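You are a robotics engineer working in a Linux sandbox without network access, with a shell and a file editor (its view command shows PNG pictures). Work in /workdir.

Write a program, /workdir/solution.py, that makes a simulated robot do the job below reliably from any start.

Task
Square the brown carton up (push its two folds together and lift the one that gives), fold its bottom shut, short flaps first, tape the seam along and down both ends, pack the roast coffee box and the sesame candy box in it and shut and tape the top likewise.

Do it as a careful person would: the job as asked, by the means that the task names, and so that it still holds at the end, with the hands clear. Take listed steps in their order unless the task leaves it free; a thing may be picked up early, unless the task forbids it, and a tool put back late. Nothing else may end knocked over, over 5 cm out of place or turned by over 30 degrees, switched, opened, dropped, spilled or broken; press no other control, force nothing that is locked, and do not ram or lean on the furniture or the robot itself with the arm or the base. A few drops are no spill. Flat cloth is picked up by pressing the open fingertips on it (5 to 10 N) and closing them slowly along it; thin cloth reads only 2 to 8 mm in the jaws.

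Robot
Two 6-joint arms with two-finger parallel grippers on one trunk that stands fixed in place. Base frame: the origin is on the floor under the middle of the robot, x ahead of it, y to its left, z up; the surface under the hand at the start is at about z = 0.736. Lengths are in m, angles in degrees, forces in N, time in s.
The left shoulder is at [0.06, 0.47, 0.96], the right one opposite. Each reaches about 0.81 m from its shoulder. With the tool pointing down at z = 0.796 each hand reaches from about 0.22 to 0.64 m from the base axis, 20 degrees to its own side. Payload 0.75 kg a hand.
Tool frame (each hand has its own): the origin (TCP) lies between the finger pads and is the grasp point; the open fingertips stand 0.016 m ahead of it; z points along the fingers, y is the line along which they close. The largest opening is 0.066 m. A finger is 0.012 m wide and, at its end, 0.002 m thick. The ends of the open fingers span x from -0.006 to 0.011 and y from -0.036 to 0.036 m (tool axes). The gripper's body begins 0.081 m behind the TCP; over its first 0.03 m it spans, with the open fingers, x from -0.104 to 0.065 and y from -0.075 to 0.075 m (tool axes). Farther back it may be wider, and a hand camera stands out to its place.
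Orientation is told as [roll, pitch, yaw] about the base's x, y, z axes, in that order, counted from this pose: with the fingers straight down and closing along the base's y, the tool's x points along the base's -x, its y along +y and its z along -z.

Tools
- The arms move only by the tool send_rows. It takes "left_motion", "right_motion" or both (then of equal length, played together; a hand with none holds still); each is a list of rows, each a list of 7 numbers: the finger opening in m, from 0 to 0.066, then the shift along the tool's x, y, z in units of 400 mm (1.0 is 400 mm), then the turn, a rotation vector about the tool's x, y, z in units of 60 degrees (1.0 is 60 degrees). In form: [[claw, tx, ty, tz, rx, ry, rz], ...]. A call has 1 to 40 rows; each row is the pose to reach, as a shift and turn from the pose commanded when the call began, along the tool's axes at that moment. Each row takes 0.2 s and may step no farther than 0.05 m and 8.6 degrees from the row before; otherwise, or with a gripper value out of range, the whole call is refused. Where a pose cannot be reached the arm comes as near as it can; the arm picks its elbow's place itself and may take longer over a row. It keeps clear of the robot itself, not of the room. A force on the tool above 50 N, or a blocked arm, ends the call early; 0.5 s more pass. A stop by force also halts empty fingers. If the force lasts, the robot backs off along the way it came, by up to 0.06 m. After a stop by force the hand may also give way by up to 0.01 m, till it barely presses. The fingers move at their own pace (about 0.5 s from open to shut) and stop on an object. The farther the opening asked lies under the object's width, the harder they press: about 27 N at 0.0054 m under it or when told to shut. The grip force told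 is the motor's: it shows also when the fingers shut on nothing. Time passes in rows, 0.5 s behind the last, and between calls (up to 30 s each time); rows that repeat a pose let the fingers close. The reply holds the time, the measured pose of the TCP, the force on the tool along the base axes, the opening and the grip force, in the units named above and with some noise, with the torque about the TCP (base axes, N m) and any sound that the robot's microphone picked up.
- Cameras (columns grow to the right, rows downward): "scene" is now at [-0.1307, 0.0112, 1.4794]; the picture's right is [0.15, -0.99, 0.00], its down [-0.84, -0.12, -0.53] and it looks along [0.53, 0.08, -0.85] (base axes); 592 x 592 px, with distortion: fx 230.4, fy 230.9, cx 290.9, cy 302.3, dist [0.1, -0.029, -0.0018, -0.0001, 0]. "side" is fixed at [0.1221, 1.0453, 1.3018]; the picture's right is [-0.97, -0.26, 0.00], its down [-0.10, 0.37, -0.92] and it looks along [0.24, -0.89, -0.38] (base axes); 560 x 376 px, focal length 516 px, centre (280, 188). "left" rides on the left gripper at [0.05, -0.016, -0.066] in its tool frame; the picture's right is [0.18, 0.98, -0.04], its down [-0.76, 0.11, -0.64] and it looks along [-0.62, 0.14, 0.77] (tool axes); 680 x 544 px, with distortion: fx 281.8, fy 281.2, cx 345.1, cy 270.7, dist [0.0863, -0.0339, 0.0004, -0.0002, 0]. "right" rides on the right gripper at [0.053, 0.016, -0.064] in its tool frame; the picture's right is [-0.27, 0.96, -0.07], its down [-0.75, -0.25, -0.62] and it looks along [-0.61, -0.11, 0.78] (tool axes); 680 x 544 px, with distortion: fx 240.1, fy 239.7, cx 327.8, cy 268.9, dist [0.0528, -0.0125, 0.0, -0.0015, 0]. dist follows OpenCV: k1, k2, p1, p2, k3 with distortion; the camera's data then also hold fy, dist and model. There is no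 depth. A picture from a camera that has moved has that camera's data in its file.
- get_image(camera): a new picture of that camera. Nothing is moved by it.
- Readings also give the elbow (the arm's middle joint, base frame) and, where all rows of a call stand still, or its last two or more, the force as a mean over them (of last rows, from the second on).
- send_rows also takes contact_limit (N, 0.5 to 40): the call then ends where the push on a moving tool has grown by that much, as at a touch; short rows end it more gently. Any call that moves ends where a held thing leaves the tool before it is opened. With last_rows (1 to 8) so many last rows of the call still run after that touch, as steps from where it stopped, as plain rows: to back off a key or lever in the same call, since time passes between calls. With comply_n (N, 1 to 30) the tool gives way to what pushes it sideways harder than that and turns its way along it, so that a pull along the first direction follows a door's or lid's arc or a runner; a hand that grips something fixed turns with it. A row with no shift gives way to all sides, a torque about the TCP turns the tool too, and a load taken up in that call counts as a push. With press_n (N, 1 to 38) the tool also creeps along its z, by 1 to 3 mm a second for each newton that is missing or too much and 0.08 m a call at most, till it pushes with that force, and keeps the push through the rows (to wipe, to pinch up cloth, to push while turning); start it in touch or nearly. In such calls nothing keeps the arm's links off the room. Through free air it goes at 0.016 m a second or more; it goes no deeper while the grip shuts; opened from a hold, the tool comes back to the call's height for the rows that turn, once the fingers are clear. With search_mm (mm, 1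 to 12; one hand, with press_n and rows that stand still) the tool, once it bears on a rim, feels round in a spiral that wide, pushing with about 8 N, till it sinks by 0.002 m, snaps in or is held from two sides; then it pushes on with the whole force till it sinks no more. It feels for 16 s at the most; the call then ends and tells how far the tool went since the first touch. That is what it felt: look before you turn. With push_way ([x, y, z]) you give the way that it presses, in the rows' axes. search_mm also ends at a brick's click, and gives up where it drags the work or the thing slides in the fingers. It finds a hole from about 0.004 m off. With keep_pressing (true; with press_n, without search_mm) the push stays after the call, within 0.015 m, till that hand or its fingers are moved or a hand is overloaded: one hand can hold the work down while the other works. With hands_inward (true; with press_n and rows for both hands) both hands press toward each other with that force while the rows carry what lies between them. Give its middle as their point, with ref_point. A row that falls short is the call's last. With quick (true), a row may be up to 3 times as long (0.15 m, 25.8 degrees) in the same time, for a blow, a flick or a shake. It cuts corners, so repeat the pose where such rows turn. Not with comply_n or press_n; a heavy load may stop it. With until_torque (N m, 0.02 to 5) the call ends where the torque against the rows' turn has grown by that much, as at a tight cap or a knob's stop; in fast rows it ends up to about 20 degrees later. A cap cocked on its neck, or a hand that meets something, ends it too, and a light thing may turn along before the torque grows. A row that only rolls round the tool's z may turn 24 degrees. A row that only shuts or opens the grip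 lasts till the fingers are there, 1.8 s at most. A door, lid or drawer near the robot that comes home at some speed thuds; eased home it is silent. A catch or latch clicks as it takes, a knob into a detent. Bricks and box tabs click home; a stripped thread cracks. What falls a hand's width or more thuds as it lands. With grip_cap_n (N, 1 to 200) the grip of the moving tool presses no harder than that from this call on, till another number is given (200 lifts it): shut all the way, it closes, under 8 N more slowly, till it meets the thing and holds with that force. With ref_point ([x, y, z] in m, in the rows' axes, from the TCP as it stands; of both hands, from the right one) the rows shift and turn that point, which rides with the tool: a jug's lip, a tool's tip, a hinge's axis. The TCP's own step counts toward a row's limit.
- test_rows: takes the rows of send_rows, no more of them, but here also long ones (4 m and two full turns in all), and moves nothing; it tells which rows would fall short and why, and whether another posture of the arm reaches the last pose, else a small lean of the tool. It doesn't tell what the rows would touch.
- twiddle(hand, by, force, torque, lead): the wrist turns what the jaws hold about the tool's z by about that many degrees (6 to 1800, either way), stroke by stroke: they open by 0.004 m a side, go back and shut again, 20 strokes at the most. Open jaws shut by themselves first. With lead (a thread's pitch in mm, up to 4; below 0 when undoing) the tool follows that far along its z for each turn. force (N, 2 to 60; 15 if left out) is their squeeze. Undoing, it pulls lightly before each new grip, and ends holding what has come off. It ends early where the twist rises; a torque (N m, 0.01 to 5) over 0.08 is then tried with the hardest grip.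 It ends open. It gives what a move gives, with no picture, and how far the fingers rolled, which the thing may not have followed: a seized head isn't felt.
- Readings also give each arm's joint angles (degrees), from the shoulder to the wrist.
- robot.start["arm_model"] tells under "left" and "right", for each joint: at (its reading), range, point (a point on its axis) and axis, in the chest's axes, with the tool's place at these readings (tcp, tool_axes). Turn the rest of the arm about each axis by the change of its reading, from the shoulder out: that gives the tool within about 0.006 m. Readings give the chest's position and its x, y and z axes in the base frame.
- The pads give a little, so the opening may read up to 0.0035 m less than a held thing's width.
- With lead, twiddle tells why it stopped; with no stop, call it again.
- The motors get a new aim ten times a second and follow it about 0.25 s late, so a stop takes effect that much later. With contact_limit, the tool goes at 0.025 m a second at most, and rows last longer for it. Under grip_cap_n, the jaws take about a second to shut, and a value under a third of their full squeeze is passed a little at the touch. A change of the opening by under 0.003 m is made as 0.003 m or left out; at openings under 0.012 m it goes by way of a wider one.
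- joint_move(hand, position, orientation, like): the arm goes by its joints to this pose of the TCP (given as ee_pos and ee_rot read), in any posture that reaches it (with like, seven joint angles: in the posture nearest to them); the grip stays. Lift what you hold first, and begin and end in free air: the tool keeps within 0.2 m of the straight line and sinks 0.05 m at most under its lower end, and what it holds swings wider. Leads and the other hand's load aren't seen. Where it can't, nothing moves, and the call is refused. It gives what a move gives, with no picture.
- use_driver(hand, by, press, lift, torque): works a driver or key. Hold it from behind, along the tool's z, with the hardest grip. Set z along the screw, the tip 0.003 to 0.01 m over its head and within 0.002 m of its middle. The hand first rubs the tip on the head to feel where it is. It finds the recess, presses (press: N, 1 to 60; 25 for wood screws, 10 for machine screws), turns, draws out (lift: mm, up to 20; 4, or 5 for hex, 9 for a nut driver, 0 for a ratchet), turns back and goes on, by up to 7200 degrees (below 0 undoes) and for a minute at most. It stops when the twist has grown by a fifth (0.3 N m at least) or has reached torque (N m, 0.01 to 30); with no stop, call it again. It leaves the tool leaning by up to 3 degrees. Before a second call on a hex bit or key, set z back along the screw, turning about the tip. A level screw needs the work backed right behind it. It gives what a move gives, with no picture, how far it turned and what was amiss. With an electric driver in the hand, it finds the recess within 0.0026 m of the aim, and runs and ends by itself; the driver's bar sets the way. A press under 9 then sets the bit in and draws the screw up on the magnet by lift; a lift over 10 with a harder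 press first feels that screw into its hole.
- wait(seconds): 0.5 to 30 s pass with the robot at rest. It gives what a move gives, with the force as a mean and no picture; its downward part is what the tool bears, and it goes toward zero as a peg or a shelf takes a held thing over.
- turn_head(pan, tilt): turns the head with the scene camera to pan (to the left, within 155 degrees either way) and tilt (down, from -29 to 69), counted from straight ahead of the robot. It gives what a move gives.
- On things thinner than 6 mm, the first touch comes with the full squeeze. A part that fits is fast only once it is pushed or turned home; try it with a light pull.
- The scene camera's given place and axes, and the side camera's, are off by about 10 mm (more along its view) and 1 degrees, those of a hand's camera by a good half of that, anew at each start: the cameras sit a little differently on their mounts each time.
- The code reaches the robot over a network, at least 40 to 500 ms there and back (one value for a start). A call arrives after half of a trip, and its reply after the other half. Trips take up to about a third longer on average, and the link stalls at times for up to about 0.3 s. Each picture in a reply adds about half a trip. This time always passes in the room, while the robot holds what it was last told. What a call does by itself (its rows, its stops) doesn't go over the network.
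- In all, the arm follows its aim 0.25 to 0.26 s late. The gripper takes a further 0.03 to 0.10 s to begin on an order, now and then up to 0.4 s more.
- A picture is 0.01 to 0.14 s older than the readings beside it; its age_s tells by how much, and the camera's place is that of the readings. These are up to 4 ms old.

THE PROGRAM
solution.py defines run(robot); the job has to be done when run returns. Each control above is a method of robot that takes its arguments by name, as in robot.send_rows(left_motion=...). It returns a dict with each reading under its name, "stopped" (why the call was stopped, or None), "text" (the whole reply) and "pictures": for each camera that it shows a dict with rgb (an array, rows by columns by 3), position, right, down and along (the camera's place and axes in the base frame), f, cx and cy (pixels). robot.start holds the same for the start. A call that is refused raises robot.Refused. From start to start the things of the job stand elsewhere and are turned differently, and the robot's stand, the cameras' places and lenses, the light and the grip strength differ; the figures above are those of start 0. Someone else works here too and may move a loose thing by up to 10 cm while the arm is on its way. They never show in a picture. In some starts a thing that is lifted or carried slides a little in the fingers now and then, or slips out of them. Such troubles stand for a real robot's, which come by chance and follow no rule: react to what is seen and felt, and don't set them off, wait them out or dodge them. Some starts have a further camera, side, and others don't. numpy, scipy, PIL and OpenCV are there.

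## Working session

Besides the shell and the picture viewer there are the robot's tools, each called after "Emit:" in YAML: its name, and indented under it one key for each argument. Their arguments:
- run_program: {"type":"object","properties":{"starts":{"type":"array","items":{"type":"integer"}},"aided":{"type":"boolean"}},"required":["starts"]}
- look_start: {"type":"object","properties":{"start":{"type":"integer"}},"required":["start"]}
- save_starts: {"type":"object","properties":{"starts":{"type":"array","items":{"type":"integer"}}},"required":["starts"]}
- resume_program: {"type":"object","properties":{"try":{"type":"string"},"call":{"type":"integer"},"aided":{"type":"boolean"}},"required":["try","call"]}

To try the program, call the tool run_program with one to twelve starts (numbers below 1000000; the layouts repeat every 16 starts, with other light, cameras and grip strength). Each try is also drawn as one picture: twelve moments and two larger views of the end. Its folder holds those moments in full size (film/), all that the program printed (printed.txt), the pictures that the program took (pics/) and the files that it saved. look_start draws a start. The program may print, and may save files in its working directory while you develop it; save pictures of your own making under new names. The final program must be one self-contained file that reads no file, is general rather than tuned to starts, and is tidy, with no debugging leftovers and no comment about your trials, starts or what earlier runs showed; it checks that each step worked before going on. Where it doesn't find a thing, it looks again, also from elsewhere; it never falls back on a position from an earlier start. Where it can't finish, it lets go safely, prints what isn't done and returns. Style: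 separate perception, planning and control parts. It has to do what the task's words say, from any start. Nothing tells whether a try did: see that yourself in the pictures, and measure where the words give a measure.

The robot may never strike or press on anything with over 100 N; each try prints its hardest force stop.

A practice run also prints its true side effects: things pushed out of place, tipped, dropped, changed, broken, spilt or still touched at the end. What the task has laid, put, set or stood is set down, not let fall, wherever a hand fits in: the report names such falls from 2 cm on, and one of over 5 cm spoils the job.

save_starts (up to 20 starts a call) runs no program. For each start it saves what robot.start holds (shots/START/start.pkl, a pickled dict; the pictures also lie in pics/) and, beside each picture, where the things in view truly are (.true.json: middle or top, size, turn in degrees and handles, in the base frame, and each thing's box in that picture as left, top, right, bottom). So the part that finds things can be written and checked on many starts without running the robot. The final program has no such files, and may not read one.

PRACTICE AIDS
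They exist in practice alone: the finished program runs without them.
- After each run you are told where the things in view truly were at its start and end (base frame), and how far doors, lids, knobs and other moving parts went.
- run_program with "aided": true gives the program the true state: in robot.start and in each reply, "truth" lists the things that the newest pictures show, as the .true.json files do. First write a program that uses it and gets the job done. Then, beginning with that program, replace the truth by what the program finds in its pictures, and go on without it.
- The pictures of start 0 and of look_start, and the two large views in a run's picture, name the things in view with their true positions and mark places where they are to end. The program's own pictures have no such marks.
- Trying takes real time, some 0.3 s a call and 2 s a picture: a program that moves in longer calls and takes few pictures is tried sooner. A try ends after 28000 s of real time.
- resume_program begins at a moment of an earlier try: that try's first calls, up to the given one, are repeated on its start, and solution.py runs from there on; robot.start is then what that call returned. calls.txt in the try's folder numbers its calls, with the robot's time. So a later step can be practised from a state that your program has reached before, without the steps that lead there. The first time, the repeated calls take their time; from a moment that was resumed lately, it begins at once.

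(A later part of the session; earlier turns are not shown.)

```bash
cd /workdir; cat src/f_poses.py
```

```text
# ----------------------------------------------------------------------------
# Planning: where the hands go. On the standing carton x points to its far end, y to its left
# ----------------------------------------------------------------------------

TIP = 0.016
WORK_HEADING = -25.0
TAIL = 0.043
LEAST_MERIT = -11
GUN_GRIP = frame(GUN_HOLD, (sin(42), 0, -cos(42)), x=X)
GUN_SLIDING_GRIPS = [(-0.056, 0), (-0.056, 25), (-0.114, 0), (-0.134, -20), (-0.114, 40), (-0.134, -40), (-0.134, 55)]
GUN_TIPPINGS = {"hub": ("back", -3, 270, -0.025, -0.085), "nose": ("back", 0, 270, -0.02, 0),
                "back": ("plate", 8, 324, 0, 0), "belly": ("plate", 3, 36, 0, 0)}
PACKING_GRIPS = [(-0.01, 7, 0)]
SHIFTING_GRIPS = list(product((0, -0.025, 0.025), (0, 15, 30, 45, 55), (0, -8, 8)))


def raised(matrix, height):
    return shift(z=height) @ matrix


def backed(tool, distance):
    return tool @ shift(z=-distance)


def fingertips(position, z, x):
    return frame(position, z, x=x) @ shift(-0.0025, 0, -TIP)


def flat_middle(base):
    return base @ shift(WIDTH / 2)


def flat_edge(base, side, along):
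    """A place on the flat carton's outline, with y pointing outward; side is that way's angle from the right fold."""
    reach = HALF_TUBE if side % 180 else (LENGTH + WIDTH) / 2
    return flat_middle(base) @ turn_z(side - 90) @ shift(along, reach, 0.003 if side else 0.008)


def at_edge(edge, way, along, outward, out=0.0):
    """Shut fingertips beside an edge, just over the bench; the hand leans so far along the edge and away from it."""
    return leaning(edge, (0, out + 0.003, 0.001 + 0.007 * sin(along)), way * along, outward, x=way * X)


def at_left_fold(base, out=0.0, height=0.003, lean=44):
    return base @ fingertips((-LENGTH / 2 - 0.0016 - out, 0, height), (sin(lean), 0, -cos(lean)), -Y)


def at_right_fold(base, corner, out=0.0, lean=38):
    along, height = LENGTH / 2 + WIDTH * cos(corner) + 0.0016 + out, 0.0028 + (WIDTH + 0.0025) * sin(corner)
    return base @ fingertips((along, 0, height), (-sin(lean), 0, -cos(lean)), -Y)


def round_right_fold(base, corner, gap):
    """Fingers with this gap astride the right fold, the lower one's tip on the wall beneath it."""
    wall = np.clip(corner, 45, 90)
    offset = (0.25 + wall / 300) * (cos(wall) * X + sin(wall) * Z) + sin(45) / 2 * (X - Z)
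    return at_right_fold(base @ shift(*-gap * offset), corner, lean=45)


def pinching(carton, end, lean, along=0.01, height=0.103):
    """The hold on an upright short flap: end is -1 for the near one, and the hand leans toward the left wall."""
    return carton.end_wall(end) @ frame((0, along, height), (0, -sin(lean), -cos(lean)), x=-Y)


def standing_way(carton, goal, bench, lean):
    """The left hand's hold on the lying carton, and its poses as it turns it upright, just over the goal."""
    first, last, way = carton.end_wall(-1), goal.end_wall(-1), [pinching(carton, -1, lean, 0.018, 0.107)]
    for share in (0.05, 0.25, 0.5, 0.75, 1):
        middle = first[:3, 3] + share * (last - first)[:3, 3]
        middle[2] = bench + 0.03 + SIDE * cos(90 * share) + HALF_TUBE * sin(90 * share)
        turn = heading(first) + share * wrap(heading(last) - heading(first))
        way.append(shift(*middle) @ turn_z(turn) @ turn_x(90 - 90 * share) @ inverse(first) @ way[0])
    return way


def leaning(rim, point, far, left, x=-Y):
    """Fingertips at a point over the carton, the hand leaning so far toward its far end and its left side."""
    return rim @ fingertips(point, (-sin(far) / cos(far), -sin(left) / cos(left), -1), x)


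def on_flap(angle, radius, off):
    """How far inward and upward of its hinge a point off a flap's outer face lies."""
    return radius * sin(angle) - off * cos(angle), radius * cos(angle) + off * sin(angle)


def on_near_flap(rim, angle, radius, gap=0.064):
    """The left hand's far fingertip on the near flap; its other one ends up outside the wall."""
    inward, up = on_flap(angle, radius, 0.003)
    return leaning(rim, (inward - 0.112, 0.018, up - CARD), -26, 8) @ shift(y=gap / 2 + 0.001)


def on_far_flap(rim, angle, radius):
    inward, up = on_flap(angle, radius, 0.003)
    return leaning(rim, (0.112 - inward, -0.005, up - CARD), min(26, angle / 2 + 5), -18) @ shift(y=OPEN / 2)


def on_short_flaps(rim):
    """The open right hand holds the near flap down with one fingertip and the far one with the other finger's side."""
    return leaning(rim, (-0.048, -0.016, -0.008), 24, -14) @ shift(y=-OPEN / 2)


def by_corner(rim, angle, lag=0, gap=CARD):
    """The left hand's hold on the left flap's near corner; opened, it can roll back on its outer fingertip."""
    face = rim @ shift(y=SIDE - CARD / 2) @ turn_x(angle) @ shift(-0.1, CARD / 2, 0.057)
    return face @ turn_x(-lag) @ frame((0, -gap / 2, 0.01), (sin(50), 0, -cos(50)), x=-X)


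def by_edge(rim, side, angle):
    """The hold on the free edge of a long flap for the hand on that side."""
    hinge, lean = rim @ shift(-side * 0.04, side * (SIDE - CARD / 2)) @ turn_x(side * angle), 24 if side > 0 else -6
    return hinge @ frame((0, 0, 0.06), (sin(lean), 0, -cos(lean)), x=-X)


def on_right_flap(rim, angle, radius=0.058):
    inward, up = on_flap(angle, radius, 0.003)
    return leaning(rim, (0.005, inward - 0.077, up), 8, -np.clip(90 - angle, 38, 72), x=-X)


def on_left_flap(rim, height):
    return leaning(rim, (-0.078, 0.026, height + 0.005), -30, 24, x=-X)


def astride_seam(rim, height):
    return leaning(rim, (-0.06, 0, height + 0.005), -35, 0, x=-X)


def beside_seam(rim, height):
    return leaning(rim, (-0.02, 0.06, height), -30, 38, x=-X)


def rolling(rim, along, height, tilt):
    """The gun's pose with its roller at a point over the seam; its handle tilts toward the near end."""
    return rim @ frame((along, 0, height), -Y, x=sin(tilt) * X - cos(tilt) * Z) @ shift(*-ROLLER)


def clamping(foot, side, turn, height, out=0.0):
    """Fingertips on the long walls: the left pair turns the carton about the right ones."""
    if side < 0:
        return foot @ frame((0, -SIDE - out, height - 0.003), Y, x=-Z) @ turn_y(28) @ shift(0.003, 0, -TIP)
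    return foot @ shift(z=height) @ turn_y(turn) @ frame((0, SIDE + out, 0), -Y, x=-X) @ shift(-0.001, 0, -TIP)


def box_grip(size, along, tilt, lean):
    """The tool's pose on a box, across its width; it tilts toward the box's x axis."""
    return shift(along, 0, size[2] - 0.008) @ turn_x(lean) @ frame((0, 0, 0), (-sin(tilt), 0, -cos(tilt)), x=X)


def stowed(carton, box, along, height):
    """The pose of a box crosswise over the carton's floor; toward an end it leans, for the hand to fit in."""
    lean = 420 * (np.clip(along, -0.018, 0.018) - along)
    floor = 2 * CARD - HALF_SHUT + box.size[1] / 2 * abs(sin(lean))
    return carton.middle @ shift(along, min(0.008, height / 8), floor + height) @ turn_y(lean) @ turn_z(90)


def low_spheres(model, tool):
    """The room that an arm takes up while its hand works close over the bench."""
    return arm_spheres(model.links(model.nearest(tool, PARKED)), 0.0)


class Places:
    """Where the carton is worked on: within easy reach of both hands, well on the bench and clear of the gun."""

    def __init__(self, room, right_model, gun):
        def grazing(base):
            spheres = low_spheres(right_model, at_right_fold(base, 2, 0.015))
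            return max(0, (spheres[:, 3] + 0.015 - cuboid_distances(spheres[:, :3], gun_bulk(gun))).max())

        x = 0.385 if Plan.at(room.inside, (0.385, -0.04))[0] > 0.09 else 0.398
        self.opening = min((placed((x + 0.017, y, room.bench, -100)) for y in (0.04, 0.055, 0.07, 0.085)), key=grazing)
        self.squaring, self.sealing, self.turned, self.packing = (
            placed((x, y, room.bench, WORK_HEADING)) for y in (-0.02, -0.06, -0.01, 0.06))
        self.turning = placed((x + 0.016, -0.015, room.bench, -14))


def gun_places(model, base, grip, margin):
    """Poses of the lying gun, from the nearest on, at which a grip keeps clear of the deck and the joints' ends."""
    for turn in (0, 5, -5, 10, -10, 16, -16, 24, -24):
        place = base @ about_hold(turn_z(turn))
        lack = DECK_EDGE + 0.018 - apply(place, GUN_HOLD - 0.177 * X)[0]
        place = shift(lack + 0.015 if lack > 0 else 0) @ place
        path = best_path(model, [raised(place @ grip, 0.1), place @ grip], PARKED)
        if path and min(map(model.margin, path)) > margin:
            yield place


def gun_slides(start, goals):
    """The poses of the resting gun on its way to each footing, and then those of ever smaller parts of these ways."""
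    here, rest = placing(gun_footing(start)), GUN_RESTS[gun_side(start)]
    for (shifted, turned), goal in product(((1, 1), (1, 0.5), (0.6, 0.6), (1, 0.25), (0.3, 0.3)), goals):
        x, y, _, turn = placing(goal) - here
        step = np.array([shifted * x, shifted * y, 0, turned * wrap(turn)])
        if turned == 1 or norm(step[:2]) > 0.03 or abs(step[3]) > 10:
            yield [placed(here + share * step) @ rest for share in np.linspace(0, 1, 2 + int(abs(step[3]) / 25))]


def gun_tipping(start):
    """The gun's poses as it is rolled past its balance, and the pose in which it settles from there."""
    side, rise, roll, onward, sideways = GUN_TIPPINGS[gun_side(start)]
    footing, bench = gun_footing(start) @ shift(y=sideways), gun_corners(start)[:, 2].min() + 0.002
    tipped = footing @ turn_y(-rise) @ turn_x(roll) @ shift(z=-0.029)
    way = [blend(start, tipped, share) for share in (0.25, 0.5, 0.75, 1)]
    return ([start] + [raised(base, bench - gun_corners(base)[:, 2].min()) for base in way],
            footing @ shift(onward) @ GUN_RESTS[side])


def handle_grip(base, along, lean, sense):
    """The tool's pose on the handle of the resting gun, from above."""
    roll = atan2(base[2, 1], base[2, 2])
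    handle = shift(along if gun_side(base) == "plate" else min(along, -0.066), GUN_HOLD[1], 0.028) @ turn_x(-roll)
    return handle @ frame(0.009 * abs(sin(roll)) * Z, (sin(lean), 0, -cos(lean)), x=sense * X)


def on_roll(model, base, aside):
    """Shut fingertips on top of the resting gun's roll, the hand leaning toward its shoulder and so far aside."""
    top = apply(base, ROLL) + ROLL_RADIUS * Z
    if gun_side(base) in ("plate", "hub"):
        top = apply(base, ROLL - (0.02, 0.002, 0.0035)) + 0.028 * Z
    x, y, _ = model.shoulder - top
    lean = np.interp(np.hypot(x, y), (0.42, 0.62), (10, 36))
    return leaning(placed((*top, atan2(y, x))), 0.005 * Z, lean, aside, x=X)


@dataclass
class Stroke:
    """A move of the gun by its handle: the grip, the hand's poses with the gun and on leaving it, and the gun's end."""

    grip: np.ndarray
    tools: list
    exits: list
    end: np.ndarray


class GunStrokes:
    """How a hand moves the gun about on the bench."""

    def __init__(self, model, room, things):
        self.model, self.room, self.things = model, room, things
        places = np.array([(x, model.shoulder[1] + 0.02, room.bench) for x in np.arange(0.36, 0.48, 0.01)])
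        roominess = np.minimum(Plan.at(room.inside, places) + 0.11, Plan.at(room.clear, places)).clip(max=0.23)
        self.handy_place = places[np.argmax(roominess - 0.3 * np.abs(places[:, 0] - 0.41))]

    def gap(self, *bases):
        """How far the gun keeps from all but the bench."""
        points = np.vstack([gun_corners(base) for base in bases]) * (1, 1, 0) + (self.room.bench + 0.06) * Z
        return self.room.clearances(np.c_[points, np.zeros(len(points))], self.things).min()

    def behind_fingers(self, q):
        return arm_spheres(self.model.links(q), OPEN)[FINGER_SPHERES:]

    def is_free(self, q):
        return (self.model.margin(q) > 4 and q[2] > 22 and abs(q[4]) > 12 and elbow_room(self.model, q) > 0
                and self.room.clearances(self.behind_fingers(q), self.things).min() > 0)

    def stroke(self, way, end):
        for (along, lean), sense in product(GUN_SLIDING_GRIPS, (-1, 1)):
            grip, last = handle_grip(way[0], along, lean, sense), end @ handle_grip(end, along, lean, sense)
            (first, *tools), exits = (base @ grip for base in way), [last, raised(last, 0.08)]
            path = best_path(self.model, [raised(first, 0.1), first, *tools, *exits], PARKED)
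            if path and all(map(self.is_free, path)):
                hand = self.behind_fingers(self.model.nearest(first, path[0]))
                if (cuboid_distances(hand[:, :3], gun_bulk(way[0])) - hand[:, 3]).min() > -0.005:
                    return Stroke(grip, [raised(tool, 0.001) for tool in tools], exits, end)
        return None

    def tipping(self, base, spare=0.0):
        way, end = gun_tipping(base)
        safe = min(self.gap(*way) - 0.03, *Plan.at(self.room.inside, [base[:3, 3], end[:3, 3]]) - 0.09) > spare
        return self.stroke(way, end) if safe else None

    def toward(self, start, goal):
        """The next stroke for the gun to lie on its plate at the goal, or None; it is turned where there is room."""
        side = gun_side(start)
        goals = [goal, placed((*self.handy_place, heading(goal)))]
        if side != "plate":
            stroke = self.tipping(start)
            if stroke:
                return stroke
            places = (placed((x, self.model.shoulder[1] - y, self.room.bench, turn))
                      for x, y, turn in product((0.48, 0.44, 0.51), (0.04, 0.09, -0.02), (-40, -20, -140)))
            goals = [place for place in places if self.tipping(place @ GUN_RESTS[side], 0.01)]
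        least = min(0, self.gap(start), self.gap(goal)) - 0.005
        unturned = gun_slides(start, [placed((*self.handy_place, heading(gun_footing(start))))])
        ways = (way for way in chain(gun_slides(start, goals), unturned) if self.gap(*way) > least)
        return next(filter(None, (self.stroke(way, way[-1]) for way in ways)), None)

    def drag(self, start):
        """The hand's poses for drawing the gun toward the handy place by its roll, and the gun's pose after that."""
        def tools(aside):
            down = on_roll(self.model, start, aside)
            return [raised(down, 0.04), down, on_roll(self.model, end, aside)]

        def roominess(aside):
            path = best_path(self.model, tools(aside), PARKED) or []
            gaps = [self.room.clearances(self.behind_fingers(q), self.things).min() for q in path]
            return min(0.005, min(gaps, default=-np.inf))

        way = (self.handy_place - start[:3, 3]) * (1, 1, 0)
        end = shift(*way * min(1, 0.1 / (norm(way) + 1e-9))) @ start
        return tools(max((0, 20, -20, 35, -35), key=roominess)), end


def edge_stance(model, room, things, edges):
    """The best stance, as (merit, the arguments of at_edge), in which a hand can go along with an edge."""
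    best = (-np.inf, None)
    for stance in product((1, -1), (0, 20, 38), (25, 42, 5, -12)):
        merit = -0.05 * abs(stance[2] - 25) - 0.03 * stance[1]
        tools = [at_edge(edge, *stance, out=0.008) for edge in edges]
        path = merit > best[0] and best_path(model, [raised(tools[0], 0.07), *tools, raised(tools[-1], 0.05)], PARKED)
        if path and all(q[2] > 25 and abs(q[4]) > 12 and model.margin(q) > 6 for q in path):
            spheres = np.array([arm_spheres(model.links(q), 0.0) for q in path])
            fingers, rest = (part.reshape(-1, 4) for part in np.split(spheres, [FINGER_SPHERES], axis=1))
            gap = min(room.clearances(rest, things).min(), Plan.at(room.clear, fingers).min(),
                      Plan.at(room.inside, edges[0][:3, 3])[0] - 0.01,
                      (cuboid_distances(fingers[:, :3], things) - fingers[:, 3]).min())
            best = max(best, (merit + 400 * min(gap - 0.008, 0), stance), key=lambda pair: pair[0])
    return best


def flat_way(start, way, turn):
    """The flat carton's poses as it is shifted and turned about its middle."""
    return [shift(*way * min(1, 1.5 * share)) @ flat_middle(start) @ turn_z(turn * share) @ shift(-WIDTH / 2)
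            for share in np.linspace(0, 1, 4)]


def sliding_plan(models, room, things, start, goal):
    """How the hands slide the flat carton between them, all or part of its way: (edges, stance) for each."""
    way, turn = (flat_middle(goal) - flat_middle(start))[:3, 3], wrap(heading(goal) - heading(start))
    sides = sorted((0, 90, 180, 270), key=lambda side: -sin(heading(start) + side + turn / 4))[:2]
    best, plan = LEAST_MERIT, None
    shares = (1, 1), (1, 0.5), (0.5, 0.25)
    for (shifted, turned), side, along in product(shares, sides, (0, -0.04, 0.04, -0.07, 0.07)):
        if best > -2 - 4 * (1 - turned):
            break
        bases = flat_way(start, way * shifted, turn * turned)
        ways = [[flat_edge(base, side + flip, along * cos(flip)) for base in bases] for flip in (0, 180)]
        merits, stances = zip(*(edge_stance(model, room, things, edges) for model, edges in zip(models.values(), ways)))
        if min(merits) - 4 * (1 - turned) > best:
            best, plan = min(merits) - 4 * (1 - turned), dict(zip(models, zip(ways, stances)))
    return plan


def pushing_plan(models, room, things, start, goal):
    """How one hand pushes the flat carton a little nearer to its goal."""
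    way = (flat_middle(goal) - flat_middle(start))[:3, 3]
    outward = {side: flat_edge(start, side, 0)[:3, 1] for side in (0, 90, 180, 270)}
    for side, (hand, model) in product(sorted(outward, key=lambda side: outward[side] @ way)[:2], models.items()):
        push = outward[side] * np.clip(outward[side] @ way, -0.08, -0.02)
        edges = [flat_edge(base, side, 0) for base in flat_way(start, push, 0)]
        merit, stance = edge_stance(model, room, things, edges)
        if merit > LEAST_MERIT:
            return {hand: (edges, stance)}
    return None


def parking_places(room, left_model, places, box, others, one_more=False):
    """Poses for a box, beside the work places and pointing at the left shoulder; the roomiest come first."""
    def roominess(base):
        solids = replace(box, base=base).shape()
        rim = apply(base, [(along, across, 0.02) for along in (-0.065, 0, 0.065) for across in (-0.03, 0.03)])
        gaps = [Plan.at(room.inside, rim).min() + 0.015, Plan.at(room.clear, rim).min() - 0.04,
                (cuboid_distances(busy[:, :3], solids) - busy[:, 3]).min(),
                cuboid_distances(rim, others).min() - 0.03, cuboid_distances(rim, carton).min() - 0.06]
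        stretch = max(0, norm(base[:2, 3] - left_model.shoulder[:2]) - 0.54)
        return min(*gaps, 0.035) - 0.01 * base[0, 3] - 0.3 * stretch

    def left_over(base):
        apart = (np.abs(apply(inverse(base), bases[:, :3, 3]))[:, :2] - (0.155, 0.086)).max(axis=1)
        return np.minimum(scores, apart).max()

    low_hands = at_left_fold(places.opening, 0.03), clamping(places.turning, 1, 180, 0.08, 0.03)
    busy = np.vstack([low_spheres(left_model, tool) for tool in low_hands])
    carton = Carton(raised(places.packing, HALF_SHUT), lower=90).shape()
    bases = np.array([placed((x, y, room.bench, atan2(left_model.shoulder[1] - y, left_model.shoulder[0] - x)))
                      for x, y in product(np.arange(0.29, 0.63, 0.015), np.arange(0.27, 0.56, 0.015))])
    scores = np.array([roominess(base) for base in bases])
    ranks = np.minimum(scores, [left_over(base) for base in bases]) + 0.1 * scores if one_more else scores
    return [bases[index] for index in np.argsort(-ranks) if scores[index] > -0.012]


def relay_places(room, left_model, box, others):
    """Poses for a box, between the arms, at which the left hand can take it."""
    def clearances(spheres):
        return room.clearances(spheres, others)

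    for x, y, turn in product(np.arange(0.32, 0.52, 0.04), np.arange(0.16, -0.05, -0.04), (0, -30, 30, -60, 60, 90)):
        base = placed((x, y, room.bench, turn + atan2(left_model.shoulder[1] - y, left_model.shoulder[0] - x)))
        rim = apply(base, [(along, across, 0.005) for along in (-0.065, 0, 0.065) for across in (-0.03, 0.03)])
        gap = min(Plan.at(room.inside, rim).min(), Plan.at(room.clear, rim).min(), cuboid_distances(rim, others).min())
        if gap > 0.015 and box_grasps(left_model, replace(box, base=base), clearances, PACKING_GRIPS):
            yield from (base, base @ turn_z(180))


def box_grasps(model, box, clearances, grips):
    """Ways to take a box, as (merit, the box with its x axis toward the hand's tilt, grip); the best come first."""
    grasps = []
    for turn, (along, tilt, lean) in product((0, 180), grips):
        turned, grip = replace(box, base=box.base @ turn_z(turn)), box_grip(box.size, along, tilt, lean)
        tool = turned.base @ grip
        path = best_path(model, [backed(tool, 0.09), tool, raised(tool, 0.04)], PARKED)
        if path and min(q[2] for q in path) > 22:
            gap = min(clearances(arm_spheres(model.links(q), OPEN)).min() for q in path)
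            awkward = 0.1 * abs(tilt - 15) + abs(lean) + 100 * abs(along) + 0.03 * abs(path[-1][5])
            if gap > -0.008:
                grasps.append((600 * min(gap, 0.012) - awkward, turned, grip))
    return sorted(grasps, key=lambda grasp: -grasp[0])
```

```bash
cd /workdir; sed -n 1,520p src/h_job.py
```

```text
# ----------------------------------------------------------------------------
# The job
# ----------------------------------------------------------------------------

SHUT = (90, 90, 90, 90)
GENTLE_SQUEEZES, FULL_SQUEEZE = (6, 9, 10, 11), 200
TRIES = 4

LYING_SPREAD = (0.02, 0.02, 0, 0, 0, 5, 6, 0, 0, 0, 0)
SUNKEN_SPREAD = (0.03, 0.03, 0, 0, 0, 8, 15, 0, 0, 0, 0)
HANGING_SPREAD = (0.02, 0.02, 0.01, 10, 10, 10, 10, 0, 0, 0, 0)
STANDING_SPREAD = (0.025, 0.025, 0, 0, 0, 10, 8, 3, 3, 3, 3)
OPEN_SPREAD = (0.025, 0.025, 0, 0, 0, 8, 1.5, 3, 3, 8, 6)
SHUT_SPREAD = (0.025, 0.025, 0, 0, 0, 8, 1.5, 0, 0, 0, 0)


def require(condition, complaint):
    if not condition:
        raise Failure(complaint)


def close_to(a, b, distance, angle):
    return norm((a - b)[:3, 3]) < distance and norm(rotation_between(a, b)) < angle


class Workshop:
    """What is known of the bench and the things on it, and how the arms get about among them."""

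    def __init__(self, robot):
        self.rig = Rig(robot)
        self.sight = Sight(self.rig)
        self.left, self.right = self.rig.arms
        self.room = Room(BENCH_HEIGHT, *np.ones(Plan.GRID.shape))
        self.flat = self.carton = self.gun = None
        self.boxes = {}

    def things(self, *but):
        """The bulk of the things that lie on the bench, without the named ones."""
        bulks = {name: box.shape() for name, box in self.boxes.items()}
        if self.gun is not None:
            bulks["tape gun"] = gun_bulk(self.gun)
        if self.carton or self.flat is not None:
            bulks["carton"] = self.carton.shape() if self.carton else flat_bulk(self.flat)
        return [solid for name, bulk in bulks.items() if name not in but for solid in bulk]

    def views_of(self, name, *arms):
        return [view.without(self.things(name)) for view in self.sight.look(*arms)]

    def glances(self, name, arms):
        """Views in which to seek a thing: as the arms stand, then with the idle ones parked, then from their hands."""
        views = self.views_of(name, *arms)
        yield views
        if arms:
            yield from (views[1:], views[:1])
            return
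        idle = [arm for arm in self.rig.arms if not arm.holds and not arm.push.any()]
        self.park(*idle)
        yield self.views_of(name)
        for arm in idle:
            for ahead, share in ((0.42, 0.75), (0.42, 0), (0.58, 0.4), (0.64, 0.85)):
                target = np.array([ahead, share * arm.model.shoulder[1], self.room.bench])
                for q in self.viewpoints(arm, target, 0.33, 1):
                    self.swing(arm, q, OPEN)
                    yield self.views_of(name, arm)[1:]
            self.park(arm)

    def viewpoints(self, arm, target, nearest, count):
        def is_free(q):
            return self.room.clearances(arm.spheres(q), cuboids, other.spheres(other.q)).min() > 0.06

        cuboids, other = self.things(), self.rig.other(arm)
        return viewpoints(arm.model, target, (nearest, 0.38), is_free, count)

    def seek(self, name, find, arms):
        for found in map(find, self.glances(name, arms)):
            if found is not None:
                return found
        raise Failure(f"the {name} is not to be seen")

    def see_flat(self, *arms):
        self.flat = self.seek("carton", lambda views: find_flat_carton(views, self.room.bench, last=self.flat), arms)
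        self.carton = None
        return self.flat

    def see_carton(self, guess, spread, *arms, resting=True, or_else=()):
        bench = self.room.bench if resting else None
        carton = find_carton(self.views_of("carton", *arms), (guess, *or_else), spread, bench)
        require(carton, "the carton does not look as it should")
        self.flat, self.carton = None, carton
        return carton

    def see_box(self, name, *arms):
        self.boxes[name] = self.seek(name, lambda views: find_box(views, self.room, name, self.boxes.get(name)), arms)
        return self.boxes[name]

    def see_gun(self, *arms):
        self.gun = self.seek("tape gun", lambda views: find_gun(views, self.room.bench, self.gun), arms)
        return self.gun

    def map_room(self, view, bench):
        self.room = Room(bench, *survey_bench(view, bench, self.things()))

    def survey(self, view, bench):
        """Finds the bench's extent, and what shows of the gun and the boxes, round the known flat carton."""
        self.boxes, self.gun = {}, find_gun([view.without(flat_shape(self.flat))], bench)
        self.map_room(view, bench)
        for name in 2 * list(BOX_SIZES):
            box = find_box([view.without(self.things(name))], self.room, name)
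            if box:
                self.boxes[name] = box
        self.map_room(view, bench)

    def swing(self, arm, goal, grip=None):
        """Takes an arm to these joint angles, round whatever is in the way and never turning its load over."""
        arm.ease()
        other = self.rig.other(arm)
        cuboids, others = self.things(), other.spheres(other.q)
        least = min(0.02, elbow_room(arm.model, arm.aim_q), elbow_room(arm.model, goal)) - 0.005

        def allowed(q):
            return arm.model.tool(q)[2, :3] @ arm.cargo.top > -0.3 and elbow_room(arm.model, q) > least

        def clearances(spheres):
            return self.room.clearances(spheres, cuboids, others)

        for _ in range(TRIES):
            route = Router(arm.spheres, clearances, allowed, arm.aim_q, goal).route()
            require(route, f"the {arm.name} arm finds no way")
            with suppress(FellShort):
                return self.rig.swing(arm, route, grip)
        raise Failure(f"the {arm.name} arm does not follow its way")

    def travel(self, arm, *poses, grip=None):
        """Takes a hand to the first pose, in a posture from which it can go on through the others."""
        path = best_path(arm.model, list(poses), arm.aim_q)
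        require(path, f"the {arm.name} hand cannot reach {poses[-1][:3, 3].round(2)}")
        self.swing(arm, path[0], grip)

    def peer(self, arm, eyes, target, up):
        """Takes a hand's camera, facing the target, to one after the other of the points that it can get to."""
        for eye in eyes:
            tool = facing(arm.model, eye, target, up)
            if best_path(arm.model, [tool], arm.aim_q):
                self.travel(arm, tool, grip=OPEN)
                self.rig.wait(0.5)
                yield self.sight.shot(arm)[2]

    def park(self, *arms):
        for arm in arms:
            self.swing(arm, PARKED)


class Job(Workshop):
    """The steps of the job. Each one looks first, and checks what it has done."""

    def __init__(self, robot):
        super().__init__(robot)
        self.squeezes = GENTLE_SQUEEZES
        self.calibrated_at = self.places = self.gun_home = self.gun_grip = self.held_box = None
        self.gun_way_back, self.astray, self.packed = np.eye(4), list(BOX_SIZES), {}
        self.fold_heights = cycle((0.002, 0.004, 0, 0.003, 0.001, 0.005))

    # Getting ready

    def calibrate(self):
        """Looks at the flat carton from many sides, to learn where the cameras and the fingers truly are."""
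        for arm in self.rig.arms:
            self.rig.swing(arm, [PARKED], OPEN)
        self.sight.scene_camera = None
        for pan, tilt in ((0, 55), (15, 48), (-15, 62)):
            self.rig.call("turn_head", pan=pan, tilt=tilt)
            self.rig.wait(0.5)
            shots = [self.sight.shot()]
            scene = shots[0][2]
            self.flat = before = find_flat_carton([scene], BENCH_HEIGHT, 0.015, self.flat)
            if before is not None:
                break
        else:
            raise Failure("the flat carton is not to be seen")
        self.survey(scene, before[2, 3])
        target = flat_middle(before)[:3, 3]
        for arm in self.rig.arms:
            for q in telling_views(arm.model, self.viewpoints(arm, target, 0.22, 90), target, 8):
                self.swing(arm, q)
                self.rig.wait(0.5)
                shots.append(self.sight.shot(arm))
            self.park(arm)
        require(close_to(before, self.see_flat(), 0.003, 1), "the carton was moved while it was measured")
        calibration = Calibration({arm.name: arm.told for arm in self.rig.arms}, scene.camera, before)
        require(np.percentile(calibration.solve(shots), 25) > 0.5, "the cameras do not agree")
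        self.sight.scene_camera, self.flat = calibration.scene, placed(calibration.base)
        for arm in self.rig.arms:
            arm.model = calibration.arms[arm.name]
        self.calibrated_at = flat_middle(self.flat)

    def calibrate_again(self):
        """A calibration holds best where it was made, so it is made anew if the carton has come far since."""
        self.park(self.left, self.right)
        if not close_to(flat_middle(self.places.opening), self.calibrated_at, 0.12, 45):
            self.calibrate()
        self.choose_places()

    def choose_places(self):
        view = self.sight.look()[0]
        self.survey(view, self.flat[2, 3])
        self.see_gun()
        for name in BOX_SIZES.keys() - self.boxes.keys():
            self.see_box(name)
        self.map_room(view, self.room.bench)
        self.park(self.left, self.right)
        self.places = Places(self.room, self.right.model, self.gun)

    def make_room(self):
        """Sets the next box down beside the work place, ready for packing; the handiest one comes first."""
        def handiness(name):
            return max((merit for merit, _, _ in self.grasps(self.left, name, SHIFTING_GRIPS)), default=-np.inf)

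        for name in set(self.astray) - self.boxes.keys():
            self.see_box(name)
        name = max(self.astray, key=handiness)
        self.set_aside(name)
        self.astray.remove(name)

    # Boxes

    def grasps(self, arm, name, grips):
        cuboids = self.things(name)
        return box_grasps(arm.model, self.boxes[name], lambda spheres: self.room.clearances(spheres, cuboids), grips)

    def squeeze_box(self, arm):
        """Shuts the fingers softly and firms the grip by steps; a squeeze under which a box gave is not used again."""
        self.rig.move(arm.to(grip=0), hold=10, grip_cap_n=self.squeezes[0])
        width = arm.gap
        for count, squeeze in enumerate(self.squeezes[1:], 1):
            self.rig.move(arm.to(), hold=4, grip_cap_n=squeeze)
            if arm.gap < width - 0.0007:
                self.squeezes = self.squeezes[:count]
                self.rig.move(arm.to(grip=min(OPEN, width + 0.008)), hold=2)
                return self.squeeze_box(arm)

    def take_box(self, arm, name, grips):
        for _ in range(3):
            grasps = self.grasps(arm, name, grips)
            require(grasps, f"the {arm.name} hand cannot take the {name}")
            _, expected, grip = grasps[0]
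            self.travel(arm, backed(expected.base @ grip, 0.1), expected.base @ grip, grip=OPEN)
            box = self.see_box(name, arm)
            box = replace(box, base=box.base @ turn_z(180 * (box.base[:3, 0] @ expected.base[:3, 0] < 0)))
            if close_to(box.base, expected.base, 0.015, 12):
                break
        else:
            raise Failure(f"the {name} does not stay in its place")
        grip = raised(grip, box.size[2] - expected.size[2])
        tool = box.base @ grip
        self.rig.steer(arm.to(backed(tool, 0.04)), most=2, speed=0.08)
        self.rig.reach_down(arm, tool)
        self.squeeze_box(arm)
        require(abs(arm.gap + 0.002 - box.size[1]) < 0.009, f"the fingers missed the {name}")
        self.held_box = self.boxes.pop(name), grip
        arm.cargo = Cargo(filling_spheres(box.shape(), tool), tool[2, :3], 5000 * box.size.prod())
        self.rig.hoist(arm, 0.04)

    def release_box(self, arm):
        self.held_box, arm.cargo = None, arm.NOTHING
        self.rig.move(arm.to())
        self.rig.move(arm.to(grip=min(OPEN, arm.gap + 0.014)), hold=2)
        self.rig.move(arm.to(), grip_cap_n=FULL_SQUEEZE)

    def put_box(self, arm, places):
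        box, grip = self.held_box

        def clear(q):
            return min(elbow_room(arm.model, q), *self.room.clearances(arm_spheres(arm.model.links(q), OPEN))) > 0.005

        def reachable(base):
            path = best_path(arm.model, [raised(base @ grip, 0.06), base @ grip], PARKED)
            return path and all(map(clear, path))

        base = next(filter(reachable, places), None)
        require(base is not None, f"there is no room for the {box.name}")
        self.travel(arm, raised(base @ grip, 0.04), base @ grip)
        require(arm.holds, f"the {box.name} has left the fingers")
        self.rig.steer(arm.to(raised(base @ grip, 0.012), raised(base @ grip, -0.001)), most=3)
        self.release_box(arm)
        self.boxes[box.name] = replace(box, base=base)
        self.rig.move(arm.to(raised(arm.aim, 0.06), grip=OPEN))

    def set_aside(self, name):
        box = self.see_box(name)
        if not self.grasps(self.left, name, SHIFTING_GRIPS):
            self.park(self.left)
            self.take_box(self.right, name, SHIFTING_GRIPS)
            self.put_box(self.right, relay_places(self.room, self.left.model, box, self.things()))
            self.park(self.right)
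        self.take_box(self.left, name, SHIFTING_GRIPS)
        one_more = any(other != name for other in self.astray)
        self.put_box(self.left, parking_places(self.room, self.left.model, self.places, box, self.things(), one_more))

    # Squaring the carton up

    def span(self):
        return norm(apply(self.left.pose, TIP * Z) - apply(self.right.pose, TIP * Z))

    def slide_flat(self, goal, offset):
        """Takes the flat carton between the fingertips and brings it toward a goal, close over the bench."""
        rig, start = self.rig, self.flat
        problem = {arm: arm.model for arm in rig.arms}, self.room, self.things("carton"), start, goal
        plan = sliding_plan(*problem) or pushing_plan(*problem)
        require(plan, "the hands do not get at the flat carton's edges")

        def at(stage, out, height, force=0):
            return [arm.to(raised(at_edge(edges[stage], *stance, out), height + offset),
                           push=-force * edges[stage][:3, 1]) for arm, (edges, stance) in plan.items()]

        def clamped():
            return self.span() > norm(apply(self.left.aim - self.right.aim, TIP * Z)) - 0.016

        for arm, (edges, stance) in plan.items():
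            tools = [at_edge(edge, *stance, 0.008) for edge in edges]
            self.travel(arm, raised(tools[0], 0.07), *tools, grip=0)
        if not close_to(self.see_flat(), start, 0.005, 2):
            return
        for out, height in ((0.015, 0.025), (0.015, 0.01), (0.014, 0.003), (0.01, 0.002), (0.006, 0.001), (0.002, 0)):
            rig.steer(*at(0, out, height), most=3)
        rig.move(*at(0, -0.002, 0), speed=0.02)
        if len(plan) == 1:
            rig.move(*at(-1, 0, 0.001), speed=0.02, contact_limit=30)
            return rig.move(*at(-1, 0.012, 0.05))
        rig.move(*at(0, 0, 0, 7))
        for stage in range(4):
            rig.move(*at(stage, 0, 0.011, 7), speed=0.05)
            if not clamped():
                break
        rig.move(*at(stage, 0, 0.005, 7))
        rig.move(*at(stage, 0.015, 0.005), speed=0.04)
        rig.move(*at(stage, 0.015, 0.055))

    def lay_out(self):
        """Brings the flat carton to where both hands reach its folds."""
        goal = self.places.opening
        for offset in (0, 0, -0.001, 0, 0.001, -0.002, 0):
            if close_to(flat_middle(self.see_flat()), flat_middle(goal), 0.016, 5):
                return
            self.slide_flat(goal, offset)
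        raise Failure("the flat carton does not follow the fingers")

    def see_folds(self, *arms):
        """The lower wall's pose and the corner's angle of a carton that is still flat or has sunk back."""
        if not self.carton:
            return self.see_flat(*arms), 2
        carton = self.see_carton(self.carton, SUNKEN_SPREAD, *arms)
        return carton.middle @ inverse(Carton.lying(np.eye(4), carton.corner).middle), carton.corner

    def squeeze_folds(self, expected, corner):
        """Pushes the folds together and lifts the right one, which gives if the fingertip is level with its hinge."""
        rig, left, right, offset = self.rig, self.left, self.right, next(self.fold_heights)
        self.travel(left, at_left_fold(expected, 0.02, 0.06), at_left_fold(expected), grip=OPEN)
        self.travel(right, raised(at_right_fold(expected, corner, 0.02), 0.055), at_right_fold(expected, corner),
                    at_right_fold(expected, 95, lean=45), grip=OPEN)
        base, corner = self.see_folds(left, right)
        if not close_to(base, expected, 0.015, 4):
            return False
        along = base[:3, 0]

        def at(out, height, force=0, more=0):
            return (left.to(raised(at_left_fold(base, out), height), push=force * along),
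                    right.to(raised(at_right_fold(base, corner + more, out), height + offset), push=-force * along))

        rig.move(left.to(grip=0), right.to(grip=0))
        for out, height in ((0.014, 0.02), (0.009, 0.006), (0.005, 0)):
            rig.steer(*at(out, height), most=1.5)
        rig.move(*at(-0.002, 0), speed=0.02)
        rig.move(*at(0, 0, 7))
        rig.move(at(0, 0.015, 7)[1], speed=0.03)
        span = self.span()
        for force in range(7, 20, 3):
            rig.move(*at(0, 0, force, 22), speed=0.04)
            if self.span() < span - 0.006:
                self.carton = Carton.lying(base, corner + 5)
                require(self.span() > span - 0.035, "the fingers slipped off a fold")
                rig.move(left.to(at_left_fold(base, 0, 0.004), push=6 * along),
                         right.to(at_right_fold(base, 40), push=-6 * along), speed=0.04)
                self.lift_fold(base, 40)
                return True
        rig.move(*at(0, 0.003, 7), speed=0.04)
        rig.move(*at(0.015, 0.003), speed=0.04)
        rig.move(*at(0.02, 0.05))
        return False

    def lift_fold(self, base, corner):
        """Takes the right fold on from a corner's angle until the carton lies square; the right hand stays on it."""
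        rig, left, right, along = self.rig, self.left, self.right, base[:3, 0]
        self.carton = Carton.lying(base, corner)
        upward = [round_right_fold(base, angle, right.grip) for angle in (40, 50, 60, 70, 80, 88, 95)
                  if angle > corner]
        rig.move(left.to(push=along), right.to(*upward, push=-along), speed=0.06)
        rig.move(right.to(push=-10 * Z - 2 * along))
        rig.move(left.to(at_left_fold(base, 0.04, 0.006), at_left_fold(base, 0.08, 0.1, 55), push=0))
        carton = self.see_carton(Carton.lying(base, 93), LYING_SPREAD, or_else=[Carton.lying(base @ shift(-0.1), 45)])
        require(carton.corner > 75, "the carton sank back")

    def open_up(self):
        """Opens the carton until it lies square on a long wall."""
        for _ in range(3):
            if not self.carton:
                self.lay_out()
            base, corner = self.see_folds()
            if corner > 22:
                return self.open_again(base, corner)
            if self.squeeze_folds(base, corner):
                return
        raise Failure("the carton did not give")

    def open_again(self, base, corner):
        """Takes up the folds of a carton that was open and has sunk back half way."""
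        left, right, gap = self.left, self.right, 0.03
        along, hold = base[:3, 0], round_right_fold(base, corner, gap)
        to_left = [at_left_fold(base, out, up) for out, up in ((0.02, 0.02), (0.012, 0.007), (0.002, 0.004))]
        to_right = [shift(*out * along + up * Z) @ hold for out, up in ((0.04, 0.03), (0.03, 0.002), (0, 0))]
        self.travel(left, at_left_fold(base, 0.02, 0.06), at_left_fold(base), grip=0)
        self.travel(right, *to_right, round_right_fold(base, 95, gap), grip=gap)
        self.rig.steer(left.to(*to_left), right.to(*to_right), most=2)
        self.lift_fold(base, corner)

    def stand_up(self):
        """Takes the lying carton by a short bottom flap and stands it on its top flaps."""
        rig, left, right = self.rig, self.left, self.right
        goal = Carton(raised(self.places.squaring, HALF_TUBE) @ turn_z(-10), 55)
        if not right.push.any():
            self.see_carton(goal, STANDING_SPREAD, or_else=[Carton.lying(self.places.opening, 45)])
            if self.carton.upright:
                return
            self.open_up()
        carton = self.carton
        for lean in (38, 44, 50):
            hold, *way = standing_way(carton, goal, self.room.bench, lean)
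            path = best_path(left.model, [backed(hold, 0.055), hold, *way], left.aim_q)
            if path and min(map(left.model.margin, path)) > 8:
                break
        self.travel(left, backed(hold, 0.055), hold, *way, grip=0.045)
        rig.steer(left.to(backed(hold, 0.04), hold), most=2, speed=0.08)
        self.pinch(left)
        rig.move(right.to(push=0))
        outward = carton.middle[:3, 0]
        away = [shift(*out * outward + up * Z) @ right.aim for out, up in ((0.04, 0.01), (0.13, 0.1))]
        rig.move(right.to(*away), speed=0.08)
        self.park(right)
        rig.move(left.to(*way), speed=0.08)
        guess = Carton(raised(goal.end_wall(-1), 0.03) @ inverse(Carton(np.eye(4), 66).end_wall(-1)), 66)
        hanging = self.see_carton(guess, HANGING_SPREAD, resting=False)
        goal = replace(goal, corner=hanging.corner)
        down = goal.middle @ inverse(hanging.middle) @ left.pose
        rig.move(left.to(raised(down, 0.02)), speed=0.06)
        rig.move(left.to(down), speed=0.03)
        rig.move(left.to(grip=0.035), hold=2)
        rig.move(left.to(raised(down, 0.06)))
        self.see_carton(goal, STANDING_SPREAD)

    def pinch(self, *arms):
        for arm in arms:
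            arm.ease()
        self.rig.move(*(arm.to(grip=0) for arm in arms), hold=2)
        require(all(arm.holds and arm.gap < 2 * CARD for arm in arms), "the fingers missed a flap")

    def take_flaps(self, spread, ways):
        """Pinches flaps; ways gives, for each arm, the hold and the poses after it as a function of the carton."""
        for _ in range(3):
            expected = self.carton
            for arm, way in ways.items():
                self.travel(arm, backed(way(expected)[0], 0.065), *way(expected), grip=0.045)
            carton = self.see_carton(expected, spread, *ways)
            holds = {arm: way(carton)[0] for arm, way in ways.items()}
            if all(close_to(hold, ways[arm](expected)[0], 0.025, 15) for arm, hold in holds.items()):
                self.rig.steer(*(arm.to(backed(hold, 0.045), hold) for arm, hold in holds.items()), most=2, speed=0.08)
                return self.pinch(*ways)
        raise Failure("the carton does not stay in its place")

    def square_up(self):
        """Bends the corners past square until they no longer spring back; the left hand keeps its hold."""
        rig, left, right = self.rig, self.left, self.right
        holds = {left: lambda carton: pinching(carton, -1, 6), right: lambda carton: pinching(carton, 1, -25)}

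        def carry(*stages):
            cartons = [Carton(raised(self.places.squaring, HALF_TUBE + lift) @ turn_z(turn), corner)
                       for turn, corner, lift in stages]
            rig.move(*(arm.to(*map(hold, cartons)) for arm, hold in holds.items()), speed=0.08)
            return cartons[-1]

        for seconds in (15, 20, 30):
            self.take_flaps(STANDING_SPREAD, {left: lambda carton: [holds[left](carton)],
                                              right: lambda carton: [holds[right](carton)]})
            carry((-35, 100, 0.004), (-60, 125, 0.004), (-70, 148, 0.004))
            rig.wait(seconds)
            goal = carry((-60, 125, 0.004), (-35, 100, 0.004), (0, 90, 0.004), (0, 90, 0))
            rig.move(left.to(grip=0.04), right.to(grip=0.04), hold=2)
            rig.move(left.to(backed(left.aim, 0.07)), right.to(backed(right.aim, 0.075)))
            if abs(self.see_carton(goal, STANDING_SPREAD).corner - 90) < 5:
                return
        raise Failure("the carton does not stay square")

    # Folding

    def splay(self, place):
        """Brings the carton to a place by its long flaps, and bends them outward so that a hand gets in."""
        rig, left, right = self.rig, self.left, self.right
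        goal = Carton(place, upper=(*self.carton.upper[:2], -47, -12), lower=self.carton.lower).resting(self.room.bench)

        def way(side, angle):
            return lambda carton: [by_edge(carton.rim, side, carton.upper[2 + (side > 0)]),
                                   by_edge(goal.rim, side, angle)]

        def bend(*angles):
            rig.move(left.to(*(by_edge(goal.rim, 1, angle / 3) for angle in angles)),
                     right.to(*(by_edge(goal.rim, -1, angle) for angle in angles)), speed=0.08)

        self.take_flaps(OPEN_SPREAD, {left: way(1, -15), right: way(-1, -47)})
        if self.carton.upper[2] > -42:
            bend(-45, -65, -84)
```

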